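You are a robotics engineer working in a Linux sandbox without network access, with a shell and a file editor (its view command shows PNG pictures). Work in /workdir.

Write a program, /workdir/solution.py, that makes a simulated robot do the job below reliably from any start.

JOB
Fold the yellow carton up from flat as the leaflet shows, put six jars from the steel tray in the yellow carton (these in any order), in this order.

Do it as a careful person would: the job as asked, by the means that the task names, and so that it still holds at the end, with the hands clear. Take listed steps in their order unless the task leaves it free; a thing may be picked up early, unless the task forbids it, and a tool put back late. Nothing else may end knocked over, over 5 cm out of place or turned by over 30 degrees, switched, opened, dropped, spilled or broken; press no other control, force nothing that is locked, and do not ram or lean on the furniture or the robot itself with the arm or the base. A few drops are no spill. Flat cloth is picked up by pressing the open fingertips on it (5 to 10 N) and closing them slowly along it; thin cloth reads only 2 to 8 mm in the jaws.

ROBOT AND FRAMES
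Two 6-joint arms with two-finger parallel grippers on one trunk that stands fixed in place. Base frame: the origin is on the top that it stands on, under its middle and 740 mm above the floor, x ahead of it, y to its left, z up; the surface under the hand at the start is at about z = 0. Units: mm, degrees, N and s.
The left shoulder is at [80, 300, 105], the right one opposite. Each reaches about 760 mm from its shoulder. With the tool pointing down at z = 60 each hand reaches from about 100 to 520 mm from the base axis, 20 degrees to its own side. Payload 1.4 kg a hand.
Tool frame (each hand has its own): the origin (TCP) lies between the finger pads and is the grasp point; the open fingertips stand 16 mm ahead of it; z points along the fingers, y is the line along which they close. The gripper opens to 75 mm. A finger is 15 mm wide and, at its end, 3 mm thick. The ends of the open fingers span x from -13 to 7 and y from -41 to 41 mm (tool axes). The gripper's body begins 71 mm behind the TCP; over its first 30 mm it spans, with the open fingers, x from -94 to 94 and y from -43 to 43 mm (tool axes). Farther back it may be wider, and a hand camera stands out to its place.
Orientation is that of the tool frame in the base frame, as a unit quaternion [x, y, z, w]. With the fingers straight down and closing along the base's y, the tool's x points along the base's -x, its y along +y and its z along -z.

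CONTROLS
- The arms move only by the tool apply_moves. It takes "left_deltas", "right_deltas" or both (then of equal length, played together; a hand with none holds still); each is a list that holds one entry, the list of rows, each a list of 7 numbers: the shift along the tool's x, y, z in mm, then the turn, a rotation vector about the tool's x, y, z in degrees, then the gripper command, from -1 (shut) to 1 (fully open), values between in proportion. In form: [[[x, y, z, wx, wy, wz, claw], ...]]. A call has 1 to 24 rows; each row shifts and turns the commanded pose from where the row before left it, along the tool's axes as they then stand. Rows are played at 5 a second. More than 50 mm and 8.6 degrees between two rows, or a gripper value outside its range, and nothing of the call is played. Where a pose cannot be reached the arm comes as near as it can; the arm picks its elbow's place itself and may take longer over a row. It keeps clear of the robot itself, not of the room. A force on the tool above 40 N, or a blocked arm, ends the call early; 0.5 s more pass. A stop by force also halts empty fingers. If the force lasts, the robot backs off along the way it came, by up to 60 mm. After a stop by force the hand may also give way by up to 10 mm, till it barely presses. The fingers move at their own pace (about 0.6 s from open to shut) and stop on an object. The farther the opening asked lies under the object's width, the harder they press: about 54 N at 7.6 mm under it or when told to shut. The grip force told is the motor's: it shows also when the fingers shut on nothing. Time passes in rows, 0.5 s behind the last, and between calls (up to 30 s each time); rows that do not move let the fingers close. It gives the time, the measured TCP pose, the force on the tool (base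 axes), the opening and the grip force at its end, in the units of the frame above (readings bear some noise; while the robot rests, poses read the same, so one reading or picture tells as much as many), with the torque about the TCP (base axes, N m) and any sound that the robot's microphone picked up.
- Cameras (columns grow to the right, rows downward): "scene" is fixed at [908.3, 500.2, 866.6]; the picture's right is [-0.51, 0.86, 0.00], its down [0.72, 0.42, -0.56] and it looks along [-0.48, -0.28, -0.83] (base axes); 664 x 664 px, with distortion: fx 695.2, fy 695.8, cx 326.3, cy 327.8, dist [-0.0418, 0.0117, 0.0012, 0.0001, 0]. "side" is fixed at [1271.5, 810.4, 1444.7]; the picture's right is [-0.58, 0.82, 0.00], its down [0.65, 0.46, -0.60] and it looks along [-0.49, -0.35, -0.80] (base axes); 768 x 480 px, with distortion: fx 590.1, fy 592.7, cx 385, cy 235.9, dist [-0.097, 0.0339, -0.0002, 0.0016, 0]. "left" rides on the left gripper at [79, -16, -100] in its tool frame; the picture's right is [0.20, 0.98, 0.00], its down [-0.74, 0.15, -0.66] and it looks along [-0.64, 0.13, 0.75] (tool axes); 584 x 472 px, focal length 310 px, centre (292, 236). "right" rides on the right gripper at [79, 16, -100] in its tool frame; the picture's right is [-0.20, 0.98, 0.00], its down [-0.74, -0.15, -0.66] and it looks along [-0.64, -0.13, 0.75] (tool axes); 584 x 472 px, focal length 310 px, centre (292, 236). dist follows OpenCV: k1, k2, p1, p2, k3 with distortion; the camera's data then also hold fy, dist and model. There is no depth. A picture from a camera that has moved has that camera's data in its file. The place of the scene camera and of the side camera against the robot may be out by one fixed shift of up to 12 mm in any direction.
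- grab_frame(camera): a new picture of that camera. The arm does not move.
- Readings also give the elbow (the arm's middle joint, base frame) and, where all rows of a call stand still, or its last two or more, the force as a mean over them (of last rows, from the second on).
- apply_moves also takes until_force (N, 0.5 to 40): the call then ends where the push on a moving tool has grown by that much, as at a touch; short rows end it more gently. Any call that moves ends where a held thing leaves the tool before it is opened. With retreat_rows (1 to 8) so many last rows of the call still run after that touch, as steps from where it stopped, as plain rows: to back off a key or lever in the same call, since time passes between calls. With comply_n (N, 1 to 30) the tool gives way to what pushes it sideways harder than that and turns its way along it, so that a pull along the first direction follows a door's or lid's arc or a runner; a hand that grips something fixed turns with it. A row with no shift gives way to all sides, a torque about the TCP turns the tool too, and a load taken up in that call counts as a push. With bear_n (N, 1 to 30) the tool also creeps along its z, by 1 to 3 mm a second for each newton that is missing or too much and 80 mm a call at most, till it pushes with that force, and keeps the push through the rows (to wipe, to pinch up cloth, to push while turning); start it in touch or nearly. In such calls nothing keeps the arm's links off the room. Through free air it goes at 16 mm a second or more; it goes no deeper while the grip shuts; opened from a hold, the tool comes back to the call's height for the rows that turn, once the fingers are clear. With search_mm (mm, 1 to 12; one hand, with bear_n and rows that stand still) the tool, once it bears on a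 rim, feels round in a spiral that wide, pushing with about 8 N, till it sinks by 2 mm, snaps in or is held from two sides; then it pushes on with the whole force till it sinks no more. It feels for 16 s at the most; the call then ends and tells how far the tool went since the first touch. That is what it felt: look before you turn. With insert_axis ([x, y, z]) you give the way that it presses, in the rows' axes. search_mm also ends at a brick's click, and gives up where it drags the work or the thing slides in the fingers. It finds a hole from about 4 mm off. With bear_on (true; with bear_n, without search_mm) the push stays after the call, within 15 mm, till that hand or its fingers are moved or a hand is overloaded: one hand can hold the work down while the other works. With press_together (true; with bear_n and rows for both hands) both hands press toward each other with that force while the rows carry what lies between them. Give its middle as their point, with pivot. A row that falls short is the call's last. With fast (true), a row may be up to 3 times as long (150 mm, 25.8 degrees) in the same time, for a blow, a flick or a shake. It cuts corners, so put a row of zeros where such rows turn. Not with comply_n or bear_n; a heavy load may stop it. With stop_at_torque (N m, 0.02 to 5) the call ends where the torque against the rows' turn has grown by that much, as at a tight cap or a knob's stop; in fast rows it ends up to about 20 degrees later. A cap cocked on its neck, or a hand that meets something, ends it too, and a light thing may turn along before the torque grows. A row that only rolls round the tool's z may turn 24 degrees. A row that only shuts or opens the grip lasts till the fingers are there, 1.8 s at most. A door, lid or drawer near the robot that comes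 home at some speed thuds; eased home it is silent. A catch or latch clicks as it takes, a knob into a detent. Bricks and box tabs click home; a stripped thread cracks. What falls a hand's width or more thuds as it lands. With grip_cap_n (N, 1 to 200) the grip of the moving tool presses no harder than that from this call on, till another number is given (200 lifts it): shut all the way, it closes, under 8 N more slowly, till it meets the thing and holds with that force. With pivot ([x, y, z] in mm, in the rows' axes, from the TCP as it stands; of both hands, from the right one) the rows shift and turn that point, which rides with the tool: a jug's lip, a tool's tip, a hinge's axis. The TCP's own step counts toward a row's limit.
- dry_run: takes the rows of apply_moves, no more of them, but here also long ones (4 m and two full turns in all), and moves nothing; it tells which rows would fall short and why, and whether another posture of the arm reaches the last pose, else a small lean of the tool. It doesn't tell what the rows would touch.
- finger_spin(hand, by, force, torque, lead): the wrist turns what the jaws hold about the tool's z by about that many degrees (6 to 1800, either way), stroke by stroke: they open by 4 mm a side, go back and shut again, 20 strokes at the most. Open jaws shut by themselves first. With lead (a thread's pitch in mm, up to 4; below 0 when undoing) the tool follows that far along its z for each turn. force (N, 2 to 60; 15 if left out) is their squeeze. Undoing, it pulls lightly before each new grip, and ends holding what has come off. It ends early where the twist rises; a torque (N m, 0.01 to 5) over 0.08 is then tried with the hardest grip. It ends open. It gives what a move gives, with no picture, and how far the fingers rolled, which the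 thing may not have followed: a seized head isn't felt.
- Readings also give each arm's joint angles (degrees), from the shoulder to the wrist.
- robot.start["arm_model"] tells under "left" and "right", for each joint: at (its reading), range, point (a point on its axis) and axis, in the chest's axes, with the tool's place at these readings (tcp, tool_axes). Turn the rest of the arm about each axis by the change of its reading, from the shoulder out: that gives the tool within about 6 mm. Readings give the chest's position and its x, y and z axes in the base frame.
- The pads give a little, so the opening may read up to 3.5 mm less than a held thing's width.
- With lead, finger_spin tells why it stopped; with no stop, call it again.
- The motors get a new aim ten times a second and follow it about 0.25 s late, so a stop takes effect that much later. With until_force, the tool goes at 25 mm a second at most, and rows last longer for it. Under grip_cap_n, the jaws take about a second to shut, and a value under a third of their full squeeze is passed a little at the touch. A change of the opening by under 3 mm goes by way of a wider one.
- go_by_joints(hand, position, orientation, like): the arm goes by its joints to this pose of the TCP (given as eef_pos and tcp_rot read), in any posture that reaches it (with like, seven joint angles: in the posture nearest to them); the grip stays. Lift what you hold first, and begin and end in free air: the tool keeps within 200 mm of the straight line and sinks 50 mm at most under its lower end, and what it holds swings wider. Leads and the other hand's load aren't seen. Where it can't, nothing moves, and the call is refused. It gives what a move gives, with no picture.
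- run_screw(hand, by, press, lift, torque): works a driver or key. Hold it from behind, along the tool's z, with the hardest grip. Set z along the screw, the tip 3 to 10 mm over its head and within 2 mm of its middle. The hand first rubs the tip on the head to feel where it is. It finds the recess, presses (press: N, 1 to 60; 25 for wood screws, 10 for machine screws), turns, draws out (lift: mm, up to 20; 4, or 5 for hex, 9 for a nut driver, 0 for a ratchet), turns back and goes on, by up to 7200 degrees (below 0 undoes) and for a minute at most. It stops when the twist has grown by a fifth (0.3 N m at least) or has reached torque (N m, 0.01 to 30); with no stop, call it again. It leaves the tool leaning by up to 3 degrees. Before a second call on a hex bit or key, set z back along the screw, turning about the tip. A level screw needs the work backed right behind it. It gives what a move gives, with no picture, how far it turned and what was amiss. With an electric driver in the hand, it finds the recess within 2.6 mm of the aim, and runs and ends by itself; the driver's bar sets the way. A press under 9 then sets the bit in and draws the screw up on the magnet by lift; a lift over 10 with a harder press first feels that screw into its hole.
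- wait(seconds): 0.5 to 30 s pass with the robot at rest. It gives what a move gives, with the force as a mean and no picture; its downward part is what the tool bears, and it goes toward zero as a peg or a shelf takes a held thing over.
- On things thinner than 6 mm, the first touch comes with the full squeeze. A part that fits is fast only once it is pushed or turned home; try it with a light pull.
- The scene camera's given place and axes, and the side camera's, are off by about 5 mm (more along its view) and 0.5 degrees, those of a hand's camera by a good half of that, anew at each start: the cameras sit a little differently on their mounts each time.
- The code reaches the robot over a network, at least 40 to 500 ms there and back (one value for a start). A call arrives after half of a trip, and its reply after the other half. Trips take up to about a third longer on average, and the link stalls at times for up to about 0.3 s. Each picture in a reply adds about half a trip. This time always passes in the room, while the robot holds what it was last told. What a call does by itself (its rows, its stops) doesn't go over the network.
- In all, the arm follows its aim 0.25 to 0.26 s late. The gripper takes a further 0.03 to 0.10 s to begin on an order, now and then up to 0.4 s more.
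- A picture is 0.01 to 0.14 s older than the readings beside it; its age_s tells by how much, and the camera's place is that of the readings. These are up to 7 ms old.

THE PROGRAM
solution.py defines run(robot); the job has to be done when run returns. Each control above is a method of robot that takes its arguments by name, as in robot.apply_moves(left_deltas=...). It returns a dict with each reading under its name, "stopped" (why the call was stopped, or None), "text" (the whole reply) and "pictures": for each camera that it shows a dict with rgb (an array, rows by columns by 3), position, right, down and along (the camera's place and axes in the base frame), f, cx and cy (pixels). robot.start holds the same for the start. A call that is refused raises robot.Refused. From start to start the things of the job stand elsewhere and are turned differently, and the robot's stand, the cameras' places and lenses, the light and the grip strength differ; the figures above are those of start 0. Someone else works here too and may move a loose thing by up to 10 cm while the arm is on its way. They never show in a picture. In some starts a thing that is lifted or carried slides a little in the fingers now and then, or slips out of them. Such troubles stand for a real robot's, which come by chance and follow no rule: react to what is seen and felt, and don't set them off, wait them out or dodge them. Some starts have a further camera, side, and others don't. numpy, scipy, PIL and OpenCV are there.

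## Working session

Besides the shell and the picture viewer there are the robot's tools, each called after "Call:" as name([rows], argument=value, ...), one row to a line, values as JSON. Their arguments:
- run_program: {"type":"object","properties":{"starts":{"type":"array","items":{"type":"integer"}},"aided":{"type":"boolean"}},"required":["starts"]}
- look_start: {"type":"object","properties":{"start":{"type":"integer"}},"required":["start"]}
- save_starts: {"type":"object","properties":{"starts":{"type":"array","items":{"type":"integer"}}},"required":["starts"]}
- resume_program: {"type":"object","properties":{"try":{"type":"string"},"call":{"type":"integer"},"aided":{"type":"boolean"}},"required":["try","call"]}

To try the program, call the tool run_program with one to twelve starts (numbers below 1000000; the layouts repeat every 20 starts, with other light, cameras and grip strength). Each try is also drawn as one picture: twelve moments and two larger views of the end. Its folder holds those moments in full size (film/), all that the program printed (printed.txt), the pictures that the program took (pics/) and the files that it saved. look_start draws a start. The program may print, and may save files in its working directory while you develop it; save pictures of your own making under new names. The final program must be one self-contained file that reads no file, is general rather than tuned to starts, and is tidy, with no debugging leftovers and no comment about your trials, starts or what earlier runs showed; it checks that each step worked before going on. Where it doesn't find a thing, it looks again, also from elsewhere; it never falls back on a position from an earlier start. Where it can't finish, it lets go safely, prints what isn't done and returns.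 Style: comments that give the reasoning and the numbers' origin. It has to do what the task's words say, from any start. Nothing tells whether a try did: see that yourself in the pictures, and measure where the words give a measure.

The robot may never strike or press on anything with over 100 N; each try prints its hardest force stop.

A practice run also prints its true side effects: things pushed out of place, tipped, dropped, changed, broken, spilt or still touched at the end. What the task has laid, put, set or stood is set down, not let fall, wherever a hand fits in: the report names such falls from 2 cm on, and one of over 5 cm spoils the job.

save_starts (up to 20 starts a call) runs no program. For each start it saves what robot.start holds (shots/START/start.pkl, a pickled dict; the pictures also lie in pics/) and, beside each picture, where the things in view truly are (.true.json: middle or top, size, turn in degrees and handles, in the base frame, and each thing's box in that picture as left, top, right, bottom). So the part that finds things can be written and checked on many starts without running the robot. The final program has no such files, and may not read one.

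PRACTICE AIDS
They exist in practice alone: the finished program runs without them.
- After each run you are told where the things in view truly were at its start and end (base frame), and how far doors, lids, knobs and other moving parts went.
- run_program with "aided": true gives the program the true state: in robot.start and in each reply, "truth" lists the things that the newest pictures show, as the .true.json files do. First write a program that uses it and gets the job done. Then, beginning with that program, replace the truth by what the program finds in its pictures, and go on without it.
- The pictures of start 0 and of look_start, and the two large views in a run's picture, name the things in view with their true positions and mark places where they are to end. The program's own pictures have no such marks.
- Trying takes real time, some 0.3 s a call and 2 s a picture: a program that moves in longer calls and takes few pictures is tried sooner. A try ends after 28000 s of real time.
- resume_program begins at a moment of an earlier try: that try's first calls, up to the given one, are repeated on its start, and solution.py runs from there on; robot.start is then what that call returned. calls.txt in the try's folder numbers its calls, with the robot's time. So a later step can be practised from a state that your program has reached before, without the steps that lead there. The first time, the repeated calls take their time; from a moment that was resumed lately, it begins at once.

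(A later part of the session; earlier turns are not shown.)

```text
truly, at the end (base frame, mm): yellow carton middle [340.0, 217.0, 2.0], turned 89.0 degrees; jar middle [290.0, 295.0, 53.0], turned 174.0 degrees; yellow carton inside top [336.0, 217.0, 3.0], turned 89.0 degrees; jar middle [291.0, 217.0, 53.0], turned 174.0 degrees; jar middle [281.0, 144.0, 53.0], turned 173.0 degrees; jar middle [368.0, 295.0, 53.0], turned -158.0 degrees; jar middle [364.0, 217.0, 53.0], turned -176.0 degrees; jar middle [361.0, 137.0, 53.0], turned -154.0 degrees; yellow carton right back ear middle [291.0, 345.0, 30.0], turned to 89.7 degrees (shut 90.0, open 0.0); leaflet middle [389.0, -91.0, 133.0], turned -179.0 degrees; yellow carton back wall middle [246.0, 219.0, 28.0], turned to 86.1 degrees (shut 90.0, open 0.0); yellow carton right wall top middle [342.0, 344.0, 55.0], turned to 80.2 degrees (shut 90.0, open 0.0); yellow carton right outer wall middle [343.0, 348.0, 28.0], turned to 89.5 degrees (shut 90.0, open 0.0); yellow carton right inner wall middle [342.0, 340.0, 30.0], turned to 98.9 degrees (shut 90.0, open 0.0); yellow carton right front ear middle [393.0, 343.0, 28.0], turned to 89.7 degrees (shut 90.0, open 0.0); yellow carton left back ear middle [285.0, 90.0, 30.0], turned to 89.7 degrees (shut 90.0, open 0.0)
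truly, parts that move: yellow carton front wall turns from 90 (shut) to 0 (open) degrees: 0 at the start, 0 to 136 on the way, 87.9 at the end; yellow carton left outer wall turns from 90 (shut) to 0 (open) degrees: 0 at the start, 0 to 94.8 on the way, 89.5 at the end; yellow carton left front ear turns from 90 (shut) to 0 (open) degrees: 0 at the start, -2 to 154 on the way, 89.7 at the end; yellow carton left wall top turns from 90 (shut) to 0 (open) degrees: 0 at the start, -0.1 to 96.6 on the way, 80.7 at the end; yellow carton left inner wall turns from 90 (shut) to 0 (open) degrees: 0 at the start, 0 to 109 on the way, 98.4 at the end; yellow carton back wall turns from 90 (shut) to 0 (open) degrees: 0 at the start, -0.1 to 141.9 on the way, 86.1 at the end; yellow carton left back ear turns from 90 (shut) to 0 (open) degrees: 0 at the start, -11.7 to 154 on the way, 89.7 at the end; yellow carton right outer wall turns from 90 (shut) to 0 (open) degrees: 0 at the start, 0 to 91.4 on the way, 89.5 at the end

start 188: the program ran to its end; ended at 285 s after 146 calls; force stops 0; side effects: none; picture: runs/043_start188/film.png
truly, at the start (base frame, mm): yellow carton middle [293.0, 197.0, 2.0], turned 179.0 degrees; jar middle [710.0, 294.0, 54.0], turned 161.0 degrees; yellow carton inside top [293.0, 193.0, 3.0], turned 179.0 degrees; jar middle [794.0, 275.0, 54.0], turned 178.0 degrees; jar middle [755.0, 104.0, 54.0], turned 153.0 degrees; jar middle [691.0, 208.0, 54.0], turned 170.0 degrees; jar middle [775.0, 189.0, 54.0], turned -174.0 degrees; jar middle [671.0, 123.0, 54.0], turned 175.0 degrees; yellow carton left front ear middle [464.0, 311.0, 2.0], turned to 0.0 degrees (shut 90.0, open 0.0); yellow carton front wall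 middle [295.0, 315.0, 2.0], turned to 0.0 degrees (shut 90.0, open 0.0); yellow carton left outer wall middle [450.0, 194.0, 2.0], turned to 0.0 degrees (shut 90.0, open 0.0); yellow carton left wall top middle [480.0, 194.0, 2.0], turned to 0.0 degrees (shut 90.0, open 0.0); leaflet middle [362.0, -116.0, 133.0], turned -178.0 degrees; yellow carton left inner wall middle [510.0, 193.0, 2.0], turned to 0.0 degrees (shut 90.0, open 0.0); yellow carton left back ear middle [460.0, 77.0, 2.0], turned to 0.0 degrees (shut 90.0, open 0.0); yellow carton back wall middle [291.0, 79.0, 2.0], turned to 0.0 degrees (shut 90.0, open 0.0)
truly, at the end (base frame, mm): yellow carton middle [546.0, 453.0, -738.0], turned 29.0 degrees; jar middle [710.0, 294.0, 54.0], turned 161.0 degrees; jar middle [794.0, 275.0, 54.0], turned 178.0 degrees; jar middle [755.0, 104.0, 54.0], turned 153.0 degrees; jar middle [691.0, 208.0, 54.0], turned 170.0 degrees; jar middle [775.0, 189.0, 54.0], turned -174.0 degrees; jar middle [671.0, 123.0, 54.0], turned 175.0 degrees; leaflet middle [362.0, -116.0, 133.0], turned -178.0 degrees
truly, parts that move: yellow carton left front ear turns from 90 (shut) to 0 (open) degrees: 0 at the start, -2 to 149.8 on the way, 80.1 at the end; yellow carton front wall turns from 90 (shut) to 0 (open) degrees: 0 at the start, 0 to 136 on the way, 78.8 at the end; yellow carton left outer wall turns from 90 (shut) to 0 (open) degrees: 0 at the start, 0 to 0.8 on the way, 0.3 at the end; yellow carton left wall top turns from 90 (shut) to 0 (open) degrees: 0 at the start, 0 to 0.3 on the way, 0.3 at the end; yellow carton left inner wall turns from 90 (shut) to 0 (open) degrees: 0 at the start, 0 to 0.1 on the way, 0.1 at the end; yellow carton left back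 ear turns from 90 (shut) to 0 (open) degrees: 0 at the start, -1.7 to 152.4 on the way, 81.6 at the end; yellow carton back wall turns from 90 (shut) to 0 (open) degrees: 0 at the start, -0.1 to 135.3 on the way, 74.5 at the end; yellow carton right outer wall turns from 90 (shut) to 0 (open) degrees: 0 at the start, -0.1 to 92.4 on the way, 49.6 at the end

start 192: the program ran to its end; ended at 529 s after 246 calls; force stops 0; side effects: none; picture: runs/043_start192/film.png
truly, at the start (base frame, mm): yellow carton middle [310.0, 212.0, 2.0], turned 174.0 degrees; jar middle [713.0, 252.0, 54.0], turned -170.0 degrees; yellow carton inside top [309.0, 208.0, 3.0], turned 174.0 degrees; jar middle [625.0, 77.0, 54.0], turned -173.0 degrees; jar middle [627.0, 253.0, 54.0], turned 173.0 degrees; jar middle [626.0, 165.0, 54.0], turned -178.0 degrees; jar middle [712.0, 164.0, 54.0], turned -162.0 degrees; jar middle [711.0, 76.0, 54.0], turned 165.0 degrees; yellow carton front wall middle [321.0, 330.0, 2.0], turned to 0.0 degrees (shut 90.0, open 0.0); yellow carton left front ear middle [489.0, 312.0, 2.0], turned to 0.0 degrees (shut 90.0, open 0.0); yellow carton left outer wall middle [466.0, 197.0, 2.0], turned to 0.0 degrees (shut 90.0, open 0.0); yellow carton left wall top middle [496.0, 194.0, 2.0], turned to 0.0 degrees (shut 90.0, open 0.0); yellow carton left inner wall middle [525.0, 191.0, 2.0], turned to 0.0 degrees (shut 90.0, open 0.0); leaflet middle [315.0, -97.0, 133.0], turned -174.0 degrees; yellow carton back wall middle [298.0, 95.0, 2.0], turned to 0.0 degrees (shut 90.0, open 0.0); yellow carton left back ear middle [466.0, 80.0, 2.0], turned to 0.0 degrees (shut 90.0, open 0.0)
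truly, at the end (base frame, mm): yellow carton middle [330.0, 220.0, 2.0], turned 76.0 degrees; jar middle [286.0, 231.0, 53.0], turned 166.0 degrees; jar middle [301.0, 305.0, 53.0], turned -158.0 degrees; jar middle [263.0, 158.0, 53.0], turned 172.0 degrees; jar middle [365.0, 211.0, 53.0], turned -168.0 degrees; jar middle [381.0, 284.0, 53.0], turned 163.0 degrees; jar middle [342.0, 135.0, 53.0], turned -152.0 degrees; steel tray middle [675.0, 191.0, 7.0], turned -172.0 degrees; yellow carton front wall middle [420.0, 196.0, 28.0], turned to 86.1 degrees (shut 90.0, open 0.0); leaflet middle [315.0, -97.0, 133.0], turned -174.0 degrees; yellow carton right front ear middle [412.0, 330.0, 30.0], turned to 89.7 degrees (shut 90.0, open 0.0); yellow carton left front ear middle [348.0, 83.0, 30.0], turned to 89.7 degrees (shut 90.0, open 0.0); yellow carton right wall top middle [362.0, 343.0, 55.0], turned to 81.3 degrees (shut 90.0, open 0.0); yellow carton right inner wall middle [361.0, 340.0, 29.0], turned to 97.9 degrees (shut 90.0, open 0.0); yellow carton right outer wall middle [363.0, 346.0, 28.0], turned to 89.5 degrees (shut 90.0, open 0.0); yellow carton left wall top middle [298.0, 96.0, 55.0], turned to 82.3 degrees (shut 90.0, open 0.0)
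truly, parts that move: yellow carton front wall turns from 90 (shut) to 0 (open) degrees: 0 at the start, 0 to 137 on the way, 86.1 at the end; yellow carton left front ear turns from 90 (shut) to 0 (open) degrees: 0 at the start, -3.4 to 153.5 on the way, 89.7 at the end; yellow carton left outer wall turns from 90 (shut) to 0 (open) degrees: 0 at the start, 0 to 93.2 on the way, 89.5 at the end; yellow carton left wall top turns from 90 (shut) to 0 (open) degrees: 0 at the start, -0.1 to 97.8 on the way, 82.3 at the end; yellow carton left inner wall turns from 90 (shut) to 0 (open) degrees: 0 at the start, 0 to 113.2 on the way, 96.9 at the end; yellow carton back wall turns from 90 (shut) to 0 (open) degrees: 0 at the start, -0.1 to 142.3 on the way, 87.4 at the end; yellow carton left back ear turns from 90 (shut) to 0 (open) degrees: 0 at the start, -6.2 to 146.9 on the way, 89.7 at the end; yellow carton right outer wall turns from 90 (shut) to 0 (open) degrees: 0 at the start, 0 to 92.7 on the way, 89.5 at the end

start 148: the program ran to its end; ended at 542 s after 282 calls; force stops 0; side effects: none; picture: runs/043_start148/film.png
truly, at the start (base frame, mm): yellow carton middle [293.0, 197.0, 2.0], turned 179.0 degrees; jar middle [710.0, 294.0, 54.0], turned 161.0 degrees; yellow carton inside top [293.0, 193.0, 3.0], turned 179.0 degrees; jar middle [794.0, 275.0, 54.0], turned 178.0 degrees; jar middle [755.0, 104.0, 54.0], turned 153.0 degrees; jar middle [691.0, 208.0, 54.0], turned 170.0 degrees; jar middle [775.0, 189.0, 54.0], turned -174.0 degrees; jar middle [671.0, 123.0, 54.0], turned 175.0 degrees; yellow carton left front ear middle [464.0, 311.0, 2.0], turned to 0.0 degrees (shut 90.0, open 0.0); yellow carton front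 wall middle [295.0, 315.0, 2.0], turned to 0.0 degrees (shut 90.0, open 0.0); yellow carton left outer wall middle [450.0, 194.0, 2.0], turned to 0.0 degrees (shut 90.0, open 0.0); yellow carton left wall top middle [480.0, 194.0, 2.0], turned to 0.0 degrees (shut 90.0, open 0.0); leaflet middle [362.0, -116.0, 133.0], turned -178.0 degrees; yellow carton left inner wall middle [510.0, 193.0, 2.0], turned to 0.0 degrees (shut 90.0, open 0.0); yellow carton left back ear middle [460.0, 77.0, 2.0], turned to 0.0 degrees (shut 90.0, open 0.0); yellow carton back wall middle [291.0, 79.0, 2.0], turned to 0.0 degrees (shut 90.0, open 0.0)
truly, at the end (base frame, mm): yellow carton middle [356.0, 209.0, 2.0], turned 90.0 degrees; jar middle [304.0, 290.0, 53.0], turned -175.0 degrees; yellow carton inside top [352.0, 209.0, 3.0], turned 90.0 degrees; jar middle [306.0, 211.0, 53.0], turned 150.0 degrees; jar middle [307.0, 135.0, 53.0], turned 169.0 degrees; jar middle [393.0, 289.0, 53.0], turned 150.0 degrees; jar middle [388.0, 133.0, 53.0], turned -130.0 degrees; jar middle [397.0, 214.0, 53.0], turned 164.0 degrees; leaflet middle [362.0, -116.0, 133.0], turned -178.0 degrees; yellow carton right back ear middle [304.0, 336.0, 30.0], turned to 89.7 degrees (shut 90.0, open 0.0); yellow carton right wall top middle [356.0, 337.0, 55.0], turned to 79.9 degrees (shut 90.0, open 0.0); yellow carton back wall middle [263.0, 208.0, 28.0], turned to 86.0 degrees (shut 90.0, open 0.0); yellow carton right outer wall middle [356.0, 340.0, 28.0], turned to 89.5 degrees (shut 90.0, open 0.0); yellow carton right inner wall middle [356.0, 333.0, 30.0], turned to 99.2 degrees (shut 90.0, open 0.0); yellow carton right front ear middle [408.0, 337.0, 30.0], turned to 89.7 degrees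 (shut 90.0, open 0.0); yellow carton left wall top middle [357.0, 81.0, 55.0], turned to 80.1 degrees (shut 90.0, open 0.0)
truly, parts that move: yellow carton left front ear turns from 90 (shut) to 0 (open) degrees: 0 at the start, -6.9 to 147.9 on the way, 89.7 at the end; yellow carton front wall turns from 90 (shut) to 0 (open) degrees: 0 at the start, 0 to 139.6 on the way, 86 at the end; yellow carton left outer wall turns from 90 (shut) to 0 (open) degrees: 0 at the start, 0 to 92.3 on the way, 89.5 at the end; yellow carton left wall top turns from 90 (shut) to 0 (open) degrees: 0 at the start, 0 to 97.8 on the way, 80.1 at the end; yellow carton left inner wall turns from 90 (shut) to 0 (open) degrees: 0 at the start, 0 to 107.5 on the way, 99 at the end; yellow carton left back ear turns from 90 (shut) to 0 (open) degrees: 0 at the start, -0.8 to 144.7 on the way, 89.7 at the end; yellow carton back wall turns from 90 (shut) to 0 (open) degrees: 0 at the start, -0.1 to 140 on the way, 86 at the end; yellow carton right outer wall turns from 90 (shut) to 0 (open) degrees: 0 at the start, -0.1 to 91.8 on the way, 89.5 at the end

start 149: the program ran to its end; ended at 492 s after 248 calls; force stops 0; side effects: none; picture: runs/043_start149/film.png
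truly, at the start (base frame, mm): yellow carton middle [331.0, 206.0, 2.0], turned -172.0 degrees; jar middle [766.0, 54.0, 54.0], turned 7.0 degrees; yellow carton inside top [332.0, 202.0, 3.0], turned -172.0 degrees; jar middle [680.0, 49.0, 54.0], turned 23.0 degrees; jar middle [761.0, 142.0, 54.0], turned 12.0 degrees; jar middle [686.0, -39.0, 54.0], turned 15.0 degrees; jar middle [675.0, 137.0, 54.0], turned -10.0 degrees; jar middle [772.0, -34.0, 54.0], turned -2.0 degrees; yellow carton front wall middle [315.0, 323.0, 2.0], turned to 0.0 degrees (shut 90.0, open 0.0); yellow carton left front ear middle [482.0, 345.0, 2.0], turned to 0.0 degrees (shut 90.0, open 0.0); yellow carton left outer wall middle [487.0, 228.0, 2.0], turned to 0.0 degrees (shut 90.0, open 0.0); yellow carton left wall top middle [517.0, 232.0, 2.0], turned to 0.0 degrees (shut 90.0, open 0.0); yellow carton left inner wall middle [546.0, 236.0, 2.0], turned to 0.0 degrees (shut 90.0, open 0.0); leaflet middle [323.0, -94.0, 133.0], turned -173.0 degrees; yellow carton back wall middle [348.0, 89.0, 2.0], turned to 0.0 degrees (shut 90.0, open 0.0); yellow carton left back ear middle [515.0, 114.0, 2.0], turned to 0.0 degrees (shut 90.0, open 0.0)
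truly, at the end (base frame, mm): yellow carton middle [320.0, 218.0, 2.0], turned 75.0 degrees; jar middle [279.0, 231.0, 53.0], turned -19.0 degrees; jar middle [294.0, 307.0, 53.0], turned 53.0 degrees; jar middle [252.0, 157.0, 53.0], turned -4.0 degrees; jar middle [354.0, 212.0, 53.0], turned 2.0 degrees; jar middle [372.0, 285.0, 53.0], turned -30.0 degrees; jar middle [333.0, 132.0, 53.0], turned 39.0 degrees; yellow carton right back ear middle [303.0, 354.0, 29.0], turned to 89.7 degrees (shut 90.0, open 0.0); yellow carton back wall middle [231.0, 241.0, 28.0], turned to 87.5 degrees (shut 90.0, open 0.0); leaflet middle [323.0, -94.0, 133.0], turned -173.0 degrees; yellow carton right wall top middle [353.0, 341.0, 55.0], turned to 80.6 degrees (shut 90.0, open 0.0); yellow carton right inner wall middle [352.0, 338.0, 30.0], turned to 98.5 degrees (shut 90.0, open 0.0); yellow carton right outer wall middle [353.0, 345.0, 28.0], turned to 89.5 degrees (shut 90.0, open 0.0); yellow carton left back ear middle [239.0, 107.0, 29.0], turned to 89.7 degrees (shut 90.0, open 0.0); yellow carton left wall top middle [288.0, 94.0, 55.0], turned to 80.3 degrees (shut 90.0, open 0.0); yellow carton left inner wall middle [289.0, 98.0, 30.0], turned to 98.9 degrees (shut 90.0, open 0.0)
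truly, parts that move: yellow carton front wall turns from 90 (shut) to 0 (open) degrees: 0 at the start, 0 to 142 on the way, 86 at the end; yellow carton left front ear turns from 90 (shut) to 0 (open) degrees: 0 at the start, -12.2 to 149.8 on the way, 89.7 at the end; yellow carton left outer wall turns from 90 (shut) to 0 (open) degrees: 0 at the start, 0 to 92.3 on the way, 89.5 at the end; yellow carton left wall top turns from 90 (shut) to 0 (open) degrees: 0 at the start, -0.2 to 98 on the way, 80.3 at the end; yellow carton left inner wall turns from 90 (shut) to 0 (open) degrees: 0 at the start, 0 to 112.4 on the way, 98.9 at the end; yellow carton back wall turns from 90 (shut) to 0 (open) degrees: 0 at the start, -0.1 to 137.8 on the way, 87.5 at the end; yellow carton left back ear turns from 90 (shut) to 0 (open) degrees: 0 at the start, -0.8 to 152.1 on the way, 89.7 at the end; yellow carton right outer wall turns from 90 (shut) to 0 (open) degrees: 0 at the start, 0 to 90.5 on the way, 89.5 at the end

start 197: the program ran to its end; ended at 563 s after 256 calls; force stops 0; side effects: none; picture: runs/043_start197/film.png
truly, at the start (base frame, mm): yellow carton middle [314.0, 231.0, 2.0], turned 169.0 degrees; jar middle [679.0, 297.0, 54.0], turned -13.0 degrees; yellow carton inside top [313.0, 227.0, 3.0], turned 169.0 degrees; jar middle [683.0, 121.0, 54.0], turned 12.0 degrees; jar middle [767.0, 210.0, 54.0], turned 4.0 degrees; jar middle [681.0, 209.0, 54.0], turned 20.0 degrees; jar middle [765.0, 298.0, 54.0], turned 9.0 degrees; jar middle [769.0, 122.0, 54.0], turned -5.0 degrees; yellow carton front wall middle [336.0, 347.0, 2.0], turned to 0.0 degrees (shut 90.0, open 0.0); yellow carton left front ear middle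 [502.0, 314.0, 2.0], turned to 0.0 degrees (shut 90.0, open 0.0); yellow carton left outer wall middle [469.0, 201.0, 2.0], turned to 0.0 degrees (shut 90.0, open 0.0); yellow carton left wall top middle [498.0, 196.0, 2.0], turned to 0.0 degrees (shut 90.0, open 0.0); yellow carton left inner wall middle [527.0, 190.0, 2.0], turned to 0.0 degrees (shut 90.0, open 0.0); leaflet middle [437.0, -106.0, 133.0], turned -164.0 degrees; yellow carton back wall middle [292.0, 115.0, 2.0], turned to 0.0 degrees (shut 90.0, open 0.0); yellow carton left back ear middle [458.0, 84.0, 2.0], turned to 0.0 degrees (shut 90.0, open 0.0)
truly, at the end (base frame, mm): yellow carton middle [341.0, 208.0, 2.0], turned 83.0 degrees; jar middle [298.0, 289.0, 53.0], turned -21.0 degrees; yellow carton inside top [337.0, 209.0, 3.0], turned 83.0 degrees; jar middle [287.0, 218.0, 53.0], turned 15.0 degrees; jar middle [279.0, 139.0, 53.0], turned -10.0 degrees; jar middle [375.0, 279.0, 53.0], turned -33.0 degrees; jar middle [363.0, 129.0, 53.0], turned 12.0 degrees; jar middle [369.0, 207.0, 53.0], turned -44.0 degrees; steel tray middle [724.0, 217.0, 7.0], turned 0.0 degrees; yellow carton front wall middle [433.0, 196.0, 28.0], turned to 86.0 degrees (shut 90.0, open 0.0); leaflet middle [437.0, -106.0, 133.0], turned -164.0 degrees; yellow carton right front ear middle [408.0, 328.0, 30.0], turned to 89.7 degrees (shut 90.0, open 0.0); yellow carton left front ear middle [375.0, 75.0, 30.0], turned to 89.7 degrees (shut 90.0, open 0.0); yellow carton right wall top middle [357.0, 335.0, 55.0], turned to 81.5 degrees (shut 90.0, open 0.0); yellow carton right inner wall middle [357.0, 331.0, 29.0], turned to 97.6 degrees (shut 90.0, open 0.0); yellow carton left wall top middle [324.0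, 81.0, 55.0], turned to 80.7 degrees (shut 90.0, open 0.0)
truly, parts that move: yellow carton front wall turns from 90 (shut) to 0 (open) degrees: 0 at the start, 0 to 139.4 on the way, 86 at the end; yellow carton left front ear turns from 90 (shut) to 0 (open) degrees: 0 at the start, -6.7 to 151.3 on the way, 89.7 at the end; yellow carton left outer wall turns from 90 (shut) to 0 (open) degrees: 0 at the start, 0 to 94.3 on the way, 89.5 at the end; yellow carton left wall top turns from 90 (shut) to 0 (open) degrees: 0 at the start, 0 to 98.1 on the way, 80.7 at the end; yellow carton left inner wall turns from 90 (shut) to 0 (open) degrees: 0 at the start, 0 to 108.6 on the way, 98.4 at the end; yellow carton back wall turns from 90 (shut) to 0 (open) degrees: 0 at the start, -0.1 to 141.3 on the way, 88.6 at the end; yellow carton left back ear turns from 90 (shut) to 0 (open) degrees: 0 at the start, -0.7 to 143.3 on the way, 89.7 at the end; yellow carton right outer wall turns from 90 (shut) to 0 (open) degrees: 0 at the start, -0.1 to 91.5 on the way, 89.5 at the end

start 217: the program ran to its end; ended at 553 s after 249 calls; force stops 0; side effects: none; picture: runs/043_start217/film.png
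truly, at the start (base frame, mm): yellow carton middle [314.0, 231.0, 2.0], turned 169.0 degrees; jar middle [679.0, 297.0, 54.0], turned -13.0 degrees; jar middle [683.0, 121.0, 54.0], turned 12.0 degrees; jar middle [767.0, 210.0, 54.0], turned 4.0 degrees; jar middle [681.0, 209.0, 54.0], turned 20.0 degrees; jar middle [765.0, 298.0, 54.0], turned 9.0 degrees; jar middle [769.0, 122.0, 54.0], turned -5.0 degrees; yellow carton front wall middle [336.0, 347.0, 2.0], turned to 0.0 degrees (shut 90.0, open 0.0); yellow carton left front ear middle [502.0, 314.0, 2.0], turned to 0.0 degrees (shut 90.0, open 0.0); yellow carton left outer wall middle [469.0, 201.0, 2.0], turned to 0.0 degrees (shut 90.0, open 0.0); yellow carton left wall top middle [498.0, 196.0, 2.0], turned to 0.0 degrees (shut 90.0, open 0.0); yellow carton left inner wall middle [527.0, 190.0, 2.0], turned to 0.0 degrees (shut 90.0, open 0.0); leaflet middle [437.0, -106.0, 133.0], turned -164.0 degrees; yellow carton back wall middle [292.0, 115.0, 2.0], turned to 0.0 degrees (shut 90.0, open 0.0); yellow carton left back ear middle [458.0, 84.0, 2.0], turned to 0.0 degrees (shut 90.0, open 0.0); yellow carton right outer wall middle [159.0, 260.0, 2.0], turned to 0.0 degrees (shut 90.0, open 0.0)
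truly, at the end (base frame, mm): yellow carton middle [354.0, 219.0, 2.0], turned 82.0 degrees; jar middle [307.0, 303.0, 53.0], turned -17.0 degrees; jar middle [298.0, 228.0, 53.0], turned -3.0 degrees; jar middle [289.0, 152.0, 53.0], turned -7.0 degrees; jar middle [395.0, 294.0, 53.0], turned -29.0 degrees; jar middle [371.0, 140.0, 53.0], turned 12.0 degrees; jar middle [384.0, 217.0, 53.0], turned -8.0 degrees; steel tray middle [730.0, 196.0, 7.0], turned 0.0 degrees; yellow carton front wall middle [446.0, 207.0, 28.0], turned to 86.6 degrees (shut 90.0, open 0.0); leaflet middle [437.0, -106.0, 133.0], turned -164.0 degrees; yellow carton left front ear middle [388.0, 86.0, 29.0], turned to 89.7 degrees (shut 90.0, open 0.0); yellow carton right front ear middle [422.0, 339.0, 29.0], turned to 89.7 degrees (shut 90.0, open 0.0); yellow carton left wall top middle [337.0, 92.0, 55.0], turned to 80.3 degrees (shut 90.0, open 0.0); yellow carton right wall top middle [371.0, 346.0, 55.0], turned to 81.0 degrees (shut 90.0, open 0.0); yellow carton left inner wall middle [338.0, 96.0, 30.0], turned to 98.8 degrees (shut 90.0, open 0.0); yellow carton left outer wall middle [337.0, 89.0, 28.0], turned to 89.5 degrees (shut 90.0, open 0.0)
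truly, parts that move: yellow carton front wall turns from 90 (shut) to 0 (open) degrees: 0 at the start, 0 to 139.9 on the way, 86.6 at the end; yellow carton left front ear turns from 90 (shut) to 0 (open) degrees: 0 at the start, -7.6 to 151.9 on the way, 89.7 at the end; yellow carton left outer wall turns from 90 (shut) to 0 (open) degrees: 0 at the start, 0 to 92.5 on the way, 89.5 at the end; yellow carton left wall top turns from 90 (shut) to 0 (open) degrees: 0 at the start, 0 to 95.3 on the way, 80.3 at the end; yellow carton left inner wall turns from 90 (shut) to 0 (open) degrees: 0 at the start, 0 to 113.1 on the way, 98.8 at the end; yellow carton back wall turns from 90 (shut) to 0 (open) degrees: 0 at the start, -0.1 to 141.9 on the way, 88.1 at the end; yellow carton left back ear turns from 90 (shut) to 0 (open) degrees: 0 at the start, -0.7 to 136 on the way, 89.7 at the end; yellow carton right outer wall turns from 90 (shut) to 0 (open) degrees: 0 at the start, 0 to 91.5 on the way, 89.5 at the end

start 176: the program ran to its end; ended at 520 s after 254 calls; force stops 0; side effects: none; picture: runs/043_start176/film.png
truly, at the start (base frame, mm): yellow carton middle [299.0, 199.0, 2.0], turned 174.0 degrees; jar middle [621.0, 194.0, 54.0], turned 14.0 degrees; yellow carton inside top [298.0, 195.0, 3.0], turned 174.0 degrees; jar middle [707.0, 187.0, 54.0], turned -2.0 degrees; jar middle [699.0, 99.0, 54.0], turned -11.0 degrees; jar middle [629.0, 282.0, 54.0], turned -19.0 degrees; jar middle [613.0, 107.0, 54.0], turned 6.0 degrees; jar middle [715.0, 274.0, 54.0], turned 3.0 degrees; yellow carton left front ear middle [480.0, 296.0, 2.0], turned to 0.0 degrees (shut 90.0, open 0.0); yellow carton front wall middle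 [312.0, 316.0, 2.0], turned to 0.0 degrees (shut 90.0, open 0.0); yellow carton left outer wall middle [455.0, 181.0, 2.0], turned to 0.0 degrees (shut 90.0, open 0.0); yellow carton left wall top middle [485.0, 178.0, 2.0], turned to 0.0 degrees (shut 90.0, open 0.0); leaflet middle [353.0, -113.0, 133.0], turned 176.0 degrees; yellow carton left inner wall middle [514.0, 175.0, 2.0], turned to 0.0 degrees (shut 90.0, open 0.0); yellow carton left back ear middle [454.0, 64.0, 2.0], turned to 0.0 degrees (shut 90.0, open 0.0); yellow carton back wall middle [285.0, 81.0, 2.0], turned to 0.0 degrees (shut 90.0, open 0.0)
truly, at the end (base frame, mm): yellow carton middle [359.0, 205.0, 2.0], turned 91.0 degrees; jar middle [306.0, 283.0, 53.0], turned -21.0 degrees; yellow carton inside top [355.0, 205.0, 3.0], turned 91.0 degrees; jar middle [305.0, 208.0, 53.0], turned 6.0 degrees; jar middle [305.0, 135.0, 53.0], turned -6.0 degrees; jar middle [388.0, 284.0, 53.0], turned -31.0 degrees; jar middle [393.0, 129.0, 53.0], turned 32.0 degrees; jar middle [394.0, 210.0, 53.0], turned -27.0 degrees; leaflet middle [353.0, -113.0, 133.0], turned 176.0 degrees; yellow carton right back ear middle [305.0, 332.0, 30.0], turned to 89.7 degrees (shut 90.0, open 0.0); yellow carton right wall top middle [356.0, 333.0, 55.0], turned to 80.7 degrees (shut 90.0, open 0.0); yellow carton back wall middle [266.0, 203.0, 28.0], turned to 86.0 degrees (shut 90.0, open 0.0); yellow carton right outer wall middle [356.0, 336.0, 28.0], turned to 89.5 degrees (shut 90.0, open 0.0); yellow carton right inner wall middle [357.0, 329.0, 30.0], turned to 98.4 degrees (shut 90.0, open 0.0); yellow carton right front ear middle [407.0, 334.0, 29.0], turned to 89.7 degrees (shut 90.0, open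 0.0); yellow carton left wall top middle [362.0, 78.0, 55.0], turned to 79.9 degrees (shut 90.0, open 0.0)
truly, parts that move: yellow carton left front ear turns from 90 (shut) to 0 (open) degrees: 0 at the start, -4 to 152.9 on the way, 89.7 at the end; yellow carton front wall turns from 90 (shut) to 0 (open) degrees: 0 at the start, 0 to 137.5 on the way, 87.5 at the end; yellow carton left outer wall turns from 90 (shut) to 0 (open) degrees: 0 at the start, -0.1 to 94.1 on the way, 89.5 at the end; yellow carton left wall top turns from 90 (shut) to 0 (open) degrees: 0 at the start, 0 to 96.2 on the way, 79.9 at the end; yellow carton left inner wall turns from 90 (shut) to 0 (open) degrees: 0 at the start, 0 to 108.6 on the way, 99.2 at the end; yellow carton left back ear turns from 90 (shut) to 0 (open) degrees: 0 at the start, -0.8 to 147.7 on the way, 89.7 at the end; yellow carton back wall turns from 90 (shut) to 0 (open) degrees: 0 at the start, -0.1 to 137.4 on the way, 86 at the end; yellow carton right outer wall turns from 90 (shut) to 0 (open) degrees: 0 at the start, -0.1 to 92.3 on the way, 89.5 at the end

start 215: the program ran to its end; ended at 590 s after 260 calls; force stops 0; side effects: none; picture: runs/043_start215/film.png
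truly, at the start (base frame, mm): yellow carton middle [288.0, 236.0, 2.0], turned -180.0 degrees; jar middle [710.0, 135.0, 54.0], turned -161.0 degrees; yellow carton inside top [288.0, 232.0, 3.0], turned -180.0 degrees; jar middle [624.0, 47.0, 54.0], turned -172.0 degrees; jar middle [624.0, 135.0, 54.0], turned -177.0 degrees; jar middle [710.0, 47.0, 54.0], turned 166.0 degrees; jar middle [624.0, 223.0, 54.0], turned 174.0 degrees; jar middle [710.0, 223.0, 54.0], turned -169.0 degrees; yellow carton left outer wall middle [445.0, 237.0, 2.0], turned to 0.0 degrees (shut 90.0, open 0.0); yellow carton left front ear middle [456.0, 354.0, 2.0], turned to 0.0 degrees (shut 90.0, open 0.0); yellow carton left wall top middle [475.0, 237.0, 2.0], turned to 0.0 degrees (shut 90.0, open 0.0); yellow carton front wall middle [287.0, 354.0, 2.0], turned to 0.0 degrees (shut 90.0, open 0.0); yellow carton left inner wall middle [505.0, 237.0, 2.0], turned to 0.0 degrees (shut 90.0, open 0.0); leaflet middle [380.0, -115.0, 133.0], turned 180.0 degrees; yellow carton left back ear middle [457.0, 120.0, 2.0], turned to 0.0 degrees (shut 90.0, open 0.0); yellow carton back wall middle [288.0, 118.0, 2.0], turned to 0.0 degrees (shut 90.0, open 0.0)
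truly, at the end (base frame, mm): yellow carton middle [338.0, 218.0, 2.0], turned 75.0 degrees; jar middle [286.0, 233.0, 53.0], turned 159.0 degrees; yellow carton inside top [334.0, 219.0, 3.0], turned 75.0 degrees; jar middle [306.0, 305.0, 53.0], turned -155.0 degrees; jar middle [266.0, 162.0, 53.0], turned 175.0 degrees; jar middle [386.0, 286.0, 53.0], turned 139.0 degrees; jar middle [347.0, 135.0, 53.0], turned -146.0 degrees; jar middle [374.0, 213.0, 53.0], turned 158.0 degrees; steel tray middle [672.0, 138.0, 7.0], turned 173.0 degrees; leaflet middle [380.0, -115.0, 133.0], turned 180.0 degrees; yellow carton front wall middle [428.0, 194.0, 28.0], turned to 86.0 degrees (shut 90.0, open 0.0); yellow carton left front ear middle [354.0, 81.0, 30.0], turned to 89.7 degrees (shut 90.0, open 0.0); yellow carton left wall top middle [304.0, 95.0, 55.0], turned to 79.9 degrees (shut 90.0, open 0.0); yellow carton left inner wall middle [305.0, 99.0, 30.0], turned to 99.2 degrees (shut 90.0, open 0.0); yellow carton left outer wall middle [303.0, 92.0, 28.0], turned to 89.5 degrees (shut 90.0, open 0.0); yellow carton left back ear middle [255.0, 108.0, 29.0], turned to 89.7 degrees (shut 90.0, open 0.0)
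truly, parts that move: yellow carton left outer wall turns from 90 (shut) to 0 (open) degrees: 0 at the start, 0 to 94.1 on the way, 89.5 at the end; yellow carton left front ear turns from 90 (shut) to 0 (open) degrees: 0 at the start, -0.8 to 153.1 on the way, 89.7 at the end; yellow carton left wall top turns from 90 (shut) to 0 (open) degrees: 0 at the start, 0 to 97.6 on the way, 79.9 at the end; yellow carton front wall turns from 90 (shut) to 0 (open) degrees: 0 at the start, 0 to 134.9 on the way, 86 at the end; yellow carton left inner wall turns from 90 (shut) to 0 (open) degrees: 0 at the start, 0 to 113.8 on the way, 99.2 at the end; yellow carton left back ear turns from 90 (shut) to 0 (open) degrees: 0 at the start, -1.3 to 148.9 on the way, 89.7 at the end; yellow carton back wall turns from 90 (shut) to 0 (open) degrees: 0 at the start, -0.1 to 135.2 on the way, 87.3 at the end; yellow carton right outer wall turns from 90 (shut) to 0 (open) degrees: 0 at the start, 0 to 91.8 on the way, 89.5 at the end
```

```bash
cd /workdir; ./S | sed -E 's/real.*//'; cat F; grep -n "lift_end" runs/043_start133/log.txt runs/043_start188/log.txt
```

```text
043_start133  w18 P18 w32 C32 e47 e55 C55# C61 e75 e83 l91 C91 l106 C106!(shifted)!(the carton has been moved) l120 l129 C129{thud stops s}{thud stops s}!(the carton is not to be made out)  1617), ('each', 1609), ('until', 1462), ('look', 1236)] Trouble('the carton is not to be made out') 
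043_start148  w18 P18 w32 C32 e47 e55 C55 e70 e78 C78 l93 C93 l108 C108 k124 C124** k145 C145** FOLDED T177 T183 j189 j198!(unseen) j222 j231 j242 j251 j262 R273 DONE 
043_start149  w18 P18 w33 C33 e48 e56 C56 e71 e79 l87 C87 l102 C102 k117 C117** k138 C138** FOLDED C163 T170 j177 j186 j195 j204 j213 j222 R231 R240 DONE 
043_start151  w18 P18 w32 C32 e47 e55 C55 e70 e78 l86 C86 l101 C101 k117 C117** k138 C138** FOLDED C161 T168 j174 j183 j192 j201 j210 j219 R230 R239 DONE 
043_start176  w18 P18 w32 C32 e47 e55 C55 e70 e78 l86 C86 l101 C101 k117 C117** k140 C140** FOLDED T165 j171 j180 j189 j198 j207 j216 j227 R238 R246 DONE 
043_start188  w18 P18 w34 C34 e49 e57 C57 e72 e80 l88 C88 l103 C103 C113!(shifted)!(the carton has been moved) l117 C117 C127!(shifted)!(the carton has been moved) l131{thud}!(the carton is not to be made out)  1617), ('each', 1609), ('until', 1462), ('look', 1236)] Trouble('the carton is not to be made out') 
043_start190  w18 P18 w33 C33 e48 e56 C56 e71 e79 l87 C87 l102 C102 k117 C117** k140 C140** FOLDED T163 j170 j179 j188 j197 j206 j215 j226 R237 DONE 
043_start192  w18 P18 w32 C32 e47 e55 C55 e70 e78 l86 C86 l101 C101 k117 C117** k139 C139** FOLDED C162 T169 j178 j187 j196 j207 j218 j227 R238 DONE 
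043_start197  w18 P18 w31 C31 e46 e54 C54 e69 e77 C77 l92 C92 l107 C107 k123 C123** k144 C144** FOLDED C167 T174 j182 j191 j200 j209 j220 j229 j238 R249 DONE 
043_start213  w18 P18 w32 C32 e47 e55 C55 e75 e87 l99 C99 l114 C114!(shifted)!(the carton has been moved) l125 k134 C134** k157 C157** FOLDED T182 j189 j198 j207 j216 j225 j234 R243 DONE 
043_start215  w18 P18 w32 C32 e47 e55 C55 e70 e78 l86 C86 l101 C101 k117 C117** k138 C138** FOLDED C161 T168 j175 j184 j193 j202 j213 j222 j233 R244 R253 DONE 
043_start217  w18 P18 w31 C31 e46 e54 C54 e69 e77 l85 C85 l100 C100 k116 C116** k137 C137** FOLDED C161 T168 j175 j184 j193 j202 j213 j222 j231 R242 DONE 
#!/bin/bash
# L without the folds
/workdir/L "$1" "$2" "$3" 600 | sed -E 's/\| (\[[-0-9,]*\]( z[0-9]*)?( T[0-9]*)?)( [weoti][+-]*[0-9]*)*/\1/; s/stops so far: [0-9]*, the hardest at [0-9]* N//; s/the force on the tool passed its limit.*/F40/' | cut -c1-${4:-170}
runs/043_start133/log.txt:101:>> lift_end o- @91 cpu14
runs/043_start133/log.txt:119:>> lift_end o- @106 cpu16
runs/043_start133/log.txt:135:  TROUBLE lift_end the carton has been moved
runs/043_start133/log.txt:138:>> lift_end o- @120 cpu18
runs/043_start133/log.txt:149:>> lift_end o- @129 cpu19
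runs/043_start133/log.txt:175:  TROUBLE lift_end the carton is not to be made out
runs/043_start188/log.txt:97:>> lift_end o- @88 cpu13
runs/043_start188/log.txt:115:>> lift_end o+ @103 cpu15
runs/043_start188/log.txt:134:>> lift_end o+ @117 cpu18
runs/043_start188/log.txt:153:>> lift_end o+ @131 cpu20
runs/043_start188/log.txt:164:  TROUBLE lift_end the carton is not to be made out
```

```bash
cd /workdir && sed -n 300,580p src/g_fold.py
```

```text
            return np.minimum(cost(track), later + 200)

        track, tips, inward = plan_shove(carton.place, spots, 135, blocked, to_come, self.futile)
        if rate(carton.place[None])[0][0] < to_come(track[-1:])[0]:
            return  # no push would leave it better placed
        path = run_up(tips, inward)
        R = stances(path, inward)[0]
        # The tip bears lightly on the table, so that it cannot ride up on the card.
        self.shove(path[0], tips[0], tips[-1], lambda tip: at_tip(tip, R, 0), 2, 2.5, self.eyes.confirm)
        self.eyes.look(carton.moved(track[-1]))
        self.judge_push(track, tips, self.carton.place)

    def carry(self, rate):
        """Slides the carton, held by a standing wall, along the first leg of the way to a place that rates well."""
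        arm, carton = self.arm, self.carton
        for spots in ((0,), (-85, 85)):  # at a wall's middle if it can be
            grips = [carton.hinge(("wall", side)).grip(carton.folds["wall", side], WALL - 26, spot, sign, 0)
                     for side in SIDES if carton.folds["wall", side] > 50 for sign in SIDES for spot in spots]
            legs = plan_carry(arm, self.table(), carton, grips, lambda places: rate(places)[0])
            if legs:
                break
        else:
            raise Trouble("there is no room to turn the carton")
        grip, places = legs[0]
        places = np.vstack([carton.place, places[1:-1], places[-1]])
        places[:, 2] = np.degrees(np.unwrap(np.radians(places[:, 2])))
        places[1:-1] = (places[:-2] + places[1:-1] + places[2:]) / 3
        arm.play(self.approach(grip.but(gap=44), 35) + carton.ways([grip] * 3))
        if self.holds():
            ways = [carton.moved(place).ways([grip.but(3 * Z)])[0] for place in places]
            arm.play(ways)
            here = arm.now
            carton = carton.moved(places[np.argmin([norm(w.p - here.p) + norm(rotvec(w.R.T @ here.R)) for w in ways])])
        self.let_go()
        self.eyes.look(carton)

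    def bring(self, rate):
        """Moves the carton till it lies where the next step can be done; gives that step's style."""
        for attempt in range(7):
            cost, style = rate(self.carton.place[None])
            if cost[0] < 350 + 150 * attempt:
                return style[0]
            standing = any(self.carton.folds["wall", side] > 50 for side in SIDES)
            (self.carry if standing else self.push)(rate)
        raise Trouble("the carton could not be brought into place")


class Folder(Work):
    """The leaflet's steps."""

    def __init__(self, arm, eyes):
        super().__init__(arm, eyes)
        self.clicked = set()

    def fold(self):
        def each(things, done, step, failure):
            left = list(things)
            while left:
                thing = left.pop(self.handiest(left))
                self.until(lambda: done(thing), lambda: step(thing), 7, failure)

        def over(deg):
            return lambda crease: self.carton.folds[crease] > deg

        walls, ears, ends = ([crease for crease in CREASES if crease[0] == name] for name in ("wall", "ear", "outer"))
        each(walls, over(68), self.raise_wall, "a long wall is not up")
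        each(ears, over(62), self.fold_ear, "an ear is not folded in")
        each(ends, over(38), self.lift_end, "an outer end wall is not up")
        each([("inner", side) for side in SIDES], self.locked, self.lock_end, "an end is not locked")

    def handiest(self, creases):
        """Which of these creases to work next: one that is in reach, else the one that faces the table's edge."""
        def effort(crease):
            cost = self.rating(crease)(self.carton.place[None])[0][0]
            return min(cost, 600) - 100 * (rot(Z, self.carton.place[2]) @ self.carton.hinge(
                ("outer", crease[1]) if crease[0] == "inner" else crease).out)[1]
        return np.argmin([effort(crease) for crease in creases])

    def rating(self, crease):
        return {"wall": self.wall_rating, "ear": self.ear_rating, "outer": self.lift_rating,
                "inner": self.lock_rating}[crease[0]](crease)

    def edge_rating(self, crease, length, depth, bend, styles, overhang, slack, swept):
        """For taking a flap where it overhangs the table's edge; a finger cannot get under it on the table."""
        arm, table, hinge = self.arm, self.table(), self.carton.hinge(crease)
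        lie = flap_lie(self.carton, crease)

        def job(*style):
            return (catch_ways(hinge, length, depth, lie, *style)[:2] +
                    bend_ways(plain(hinge), lie[1], bend, length - depth, *style, 37))

        def rate(places):
            cost, chosen = np.full(len(places), np.inf), np.zeros(len(places), int)
            facing = (rot(Z, places[:, 2]) @ hinge.out)[:, 1]
            for place in sorted({style[0] for style in styles}):
                tip = placed([hinge.point + place * hinge.along + length * hinge.out], places)[:, 0]
                over = tip[:, 1] - table.edge - 12 * np.sqrt(1 - np.minimum(facing ** 2, 1)) - overhang * facing
                near = np.flatnonzero((facing > 0.5) & (over > -6) & (over < slack))
                room = table.room(swept, places[near])
                near, room = near[room > -12], room[room > -12]  # at worst, an ear is bent aside a little
                some = np.flatnonzero(np.array(styles)[:, 0] == place)
                best, joints = best_style(arm, table, job, [styles[i] for i in some], places[near])
                price = (strain(joints) + np.maximum(0, 20 - room) ** 2 + abs(np.array(styles)[some[best]]) @ [0.5, 0, 4] +
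                         np.maximum(0, 270 - places[near, 0]) ** 2 / 3 +  # nearer, the ears swing against the arm's foot
                         (over[near] - 8) ** 2 * np.where(over[near] < 8, 1, (20 / slack) ** 2))
                better = price < cost[near]
                cost[near[better]], chosen[near[better]] = price[better], some[best[better]]
            return cost, chosen
        return rate

    def bend(self, crease, styles, length, depth, bend, hold, rest):
        """Takes a flap at the table's edge, bends it past where it is to stay, and leads it back.
        Gives the fold that it should be left with."""
        style = styles[self.bring(self.rating(crease))]
        arm, hinge, lie = self.arm, self.carton.hinge(crease), flap_lie(self.carton, crease)
        ways, slope = catch_ways(hinge, length, depth, lie, *style), catch_slope(lie)
        there = arm.play(self.approach(ways[0], 0) + self.carton.ways(arm.line(ways[0], ways[1], 12) + ways[2:]), insist=True)
        if not (there and self.holds() and (crease[0] == "wall" or self.deep_enough(crease, slope)) and
                self.play(bend_ways(plain(hinge), slope, bend, length - depth, *style))):
            return self.carton.folds[crease]
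        arm.wait(hold)  # a crease that is held gives in further
        self.play(bend_ways(plain(hinge), bend, rest + 6, length - depth, *style))
        return rest

    # ------------------------------------------------------------ leaflet 2: the long walls

    def wall_rating(self, wall):
        swept = np.vstack([self.carton.moved(folds={wall: deg}).rim() for deg in (15, 90, WALL_BEND)])
        return self.edge_rating(wall, WALL, WALL_DEPTH, WALL_BEND, WALL_STYLES, 34, 60, np.unique(swept, axis=0))

    def raise_wall(self, wall):
        rest = self.bend(wall, WALL_STYLES, WALL, WALL_DEPTH, WALL_BEND, 6, 81)
        self.let_go()
        self.eyes.look(self.carton.moved(folds={wall: rest}), [wall])

    # ------------------------------------------------------------ leaflet 3: the ears

    def ear_rating(self, ear):
        """A place is the better, the more of the other unfolded ears are in reach there too."""
        arm, carton, table = self.arm, self.carton, self.table()

        def rate(places):
            def reached(ear):
                job = ear_job(carton.hinge(ear), carton.folds[ear], EAR_BEND, 40)
                return best_style(arm, table, lambda *style: [job(*style)[0].but(back=20)] + job(*style), EAR_STYLES, places)
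            chosen, joints = reached(ear)
            cost = strain(joints + 2)
            if len(places) > 1:
                for other in CREASES:
                    if other[0] == "ear" and other != ear and carton.folds[other] < 62:
                        cost += np.minimum(strain(reached(other)[1] + 2), 500)
            return cost, chosen
        return rate

    def fold_ear(self, ear):
        style = EAR_STYLES[self.bring(self.rating(ear))]
        arm, hinge, rest = self.arm, self.carton.hinge(ear), self.carton.folds[ear]
        ways = ear_job(hinge, rest, EAR_BEND, 8)(*style)
        arm.play(self.approach(ways[0].but(gap=44), 35) + self.carton.ways([ways[0]] * 3))
        if self.holds() and self.play(ways[1:]):
            arm.wait(1)
            self.play(ear_job(hinge, EAR_BEND, 94, 8)(*style)[1:])
            rest = 82
        self.let_go(24)
        self.eyes.look(self.carton.moved(folds={ear: rest}), [ear])

    # ------------------------------------------------------------ leaflet 4: the outer end walls

    def lift_rating(self, outer):
        swept = np.vstack([self.carton.moved(folds={outer: deg}).rim() for deg in (15, 60)])
        return self.edge_rating(outer, END_LENGTH, END_DEPTH, END_BEND, LIFT_STYLES, 80, 100, np.unique(swept, axis=0))

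    def deep_enough(self, outer, slope):
        """Whether the pinch reaches past the top crease; by as much as the carton was pushed away, it does not."""
        pinched = self.carton.moved(folds=zip(end_creases(outer[1]), (slope, 0, 0)))
        seen, share = self.eyes.match(pinched)
        tip = [self.carton.hinge(outer).point, np.zeros(3)]
        (crease, middle), (moved, _) = pinched.world(tip), seen.world(tip)
        return share < 0.6 or (crease - moved) @ unit(crease - middle) < 12

    def lift_end(self, outer):
        rest = self.bend(outer, LIFT_STYLES, END_LENGTH, END_DEPTH, END_BEND, 4, 52)
        self.let_go(30, 85)
        self.eyes.look(self.carton.moved(folds={outer: rest}), end_creases(outer[1]))

    # ------------------------------------------------------------ leaflet 5: the inner walls

    def tucked(self, side):
        return sum(self.carton.folds[crease] for crease in end_creases(side)) > 225

    def locked(self, inner):
        return inner in self.clicked and self.tucked(inner[1])

    def lock_rating(self, inner):
        """The end must lie on the table, or the carton tips when it is pressed. It must face the table's edge:
        any other way, the forearm comes too near to the leaflet or to the arm's own foot."""
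        arm, carton, table, side = self.arm, self.carton, self.table(), inner[1]
        tucked, drifted = self.tucked(side), carton.rim() - 15 * side * X  # the hand drags the carton a little

        def job(_, sign, pitch):
            if tucked:
                return [seat_way(carton, side, sign, pitch).but(back=back) for back in (0, 40)]
            taken, rolled = roll_ways(carton, side, sign, pitch)
            return [taken[0].but(back=25)] + rolled[::-5][::-1] + press_ways(carton, side, sign, pitch)[::-6][::-1]

        def rate(places):
            cost, chosen = np.full(len(places), np.inf), np.zeros(len(places), int)
            inside = table.edge - placed([[side * HALF_U, v, 0] for v in (-40, 40)], places)[..., 1].max(1)
            askew = abs(wrap(places[:, 2] - 90 * side))
            near = np.flatnonzero((inside > 0) & (askew < 35))
            chosen[near], joints = best_style(arm, table, job, END_STYLES, places[near])
            cost[near] = (strain(joints) + 6 * abs(np.array(END_STYLES)[chosen[near], -1]) + askew[near] ** 2 / 2 +
                          np.maximum(0, 14 - inside[near]) ** 2 + np.clip(12 - table.room(drifted, places[near]), 0, 15) ** 2)
            return cost, chosen
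        return rate

    def roll_end(self, side, style):
        """Rolls the inner wall over, and presses it down till the fingers stand astride both walls."""
        arm = self.arm
        taken, rolled = roll_ways(self.carton, side, *style)
        there = arm.play(self.approach(taken[0], 30) + self.carton.ways(taken[1:]), insist=True)
        if not (there and self.holds() and self.play(rolled, insist=True) and self.holds()):
            return False
        # The carton has slid along with the hand. The outer wall of an end that had sprung back still leans out;
        # the pressing finger draws it upright against the table's friction, and the carton slides on meanwhile.
        planned, = self.carton.ways([rolled_way(self.carton, side, *style)])
        lean = end_flap(self.carton, side)(ROLL)[0].point[0] * side - HALF_U + TOP / 2
        draw = -0.9 * np.clip(lean, 0, 26) * sprung(self.carton, side) * side * X
        slid = arm.now.p - planned.p + rot(Z, self.carton.place[2]) @ draw
        self.eyes.carton = self.carton.moved(self.carton.place + slid * [1, 1, 0])
        ways = press_ways(self.carton, side, *style)
        for way, share in zip(ways, span(1, 0, 1 / 16)):
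            way.p -= share * draw
        # The pauses between calls fall where one finger rests on the level wall.
        if not all(self.play(part, insist=True) for part in (ways[:16], ways[16:33])) or self.holds():
            return False  # if the fingers did not meet, the wall has got between them
        # If the wall catches on its way down, the finger lets it rise again and sweeps anew.
        return self.play(ways[33:43], insist=True) and any(self.play(ways[k:], insist=True) for k in (43, 42, 42))

    def seat_end(self, seat):
        """Squeezed hard, the two walls stand askew and the tabs stay over their slots. Held lightly and pushed
        down, the fingers slide on the outer wall and draw the inner one home. True if both walls were held."""
        arm, clicks = self.arm, self.arm.clicks
        for squeeze in (10, 17, 12, 20):  # once let go unlocked, the end may spring open again
            self.play([seat.but(force=-Z)] * 4, insist=True, grip_cap_n=200)
            if arm.gap < 4.5:
                return False
            astride = arm.gap < 11 and arm.now.p[2] < seat.p[2] + 15
            if astride:
                self.play([seat] * 3, insist=True, grip_cap_n=squeeze)
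            for force in np.linspace(8, 15 + 1.1 * squeeze, 4):  # the fingers slide at about 1.5 times the squeeze
                if astride and arm.clicks == clicks:
                    self.play([seat.but(force=-force * Z)] * 2, insist=True)
            if arm.clicks > clicks:
                break
            gap = 13 if astride else 22
            anew = self.carton.ways([seat.but(gap=gap, force=-3 * Z)] * 2)
            arm.play([arm.now.but(gap=gap)] * 2 + anew, insist=True, grip_cap_n=200)
        return True

    def lock_end(self, inner):
        arm, side = self.arm, inner[1]
        if self.carton.folds["outer", side] < 33:  # a failed roll has drawn the outer wall down again
            return self.lift_end(("outer", side))
        _, *style = END_STYLES[self.bring(self.rating(inner))]
        clicks, seat = arm.clicks, seat_way(self.carton, side, *style)
        astride = arm.play(self.approach(seat.but(gap=50), 55)) if self.tucked(side) else self.roll_end(side, style)
        held = astride and self.seat_end(seat)
        if arm.clicks > clicks:
            self.clicked.add(inner)
        arm.play([arm.now] * 2 + [arm.now.but(gap=60)] * 2, insist=True, grip_cap_n=200)
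        self.let_go(60, 60)
        done = held and inner in self.clicked
        guess = self.carton.moved(folds=zip(end_creases(side), END_STATES[-1 if done else -4]))
        self.eyes.look(guess, end_creases(side), [] if done else [self.eyes.peer(guess, side)])
```

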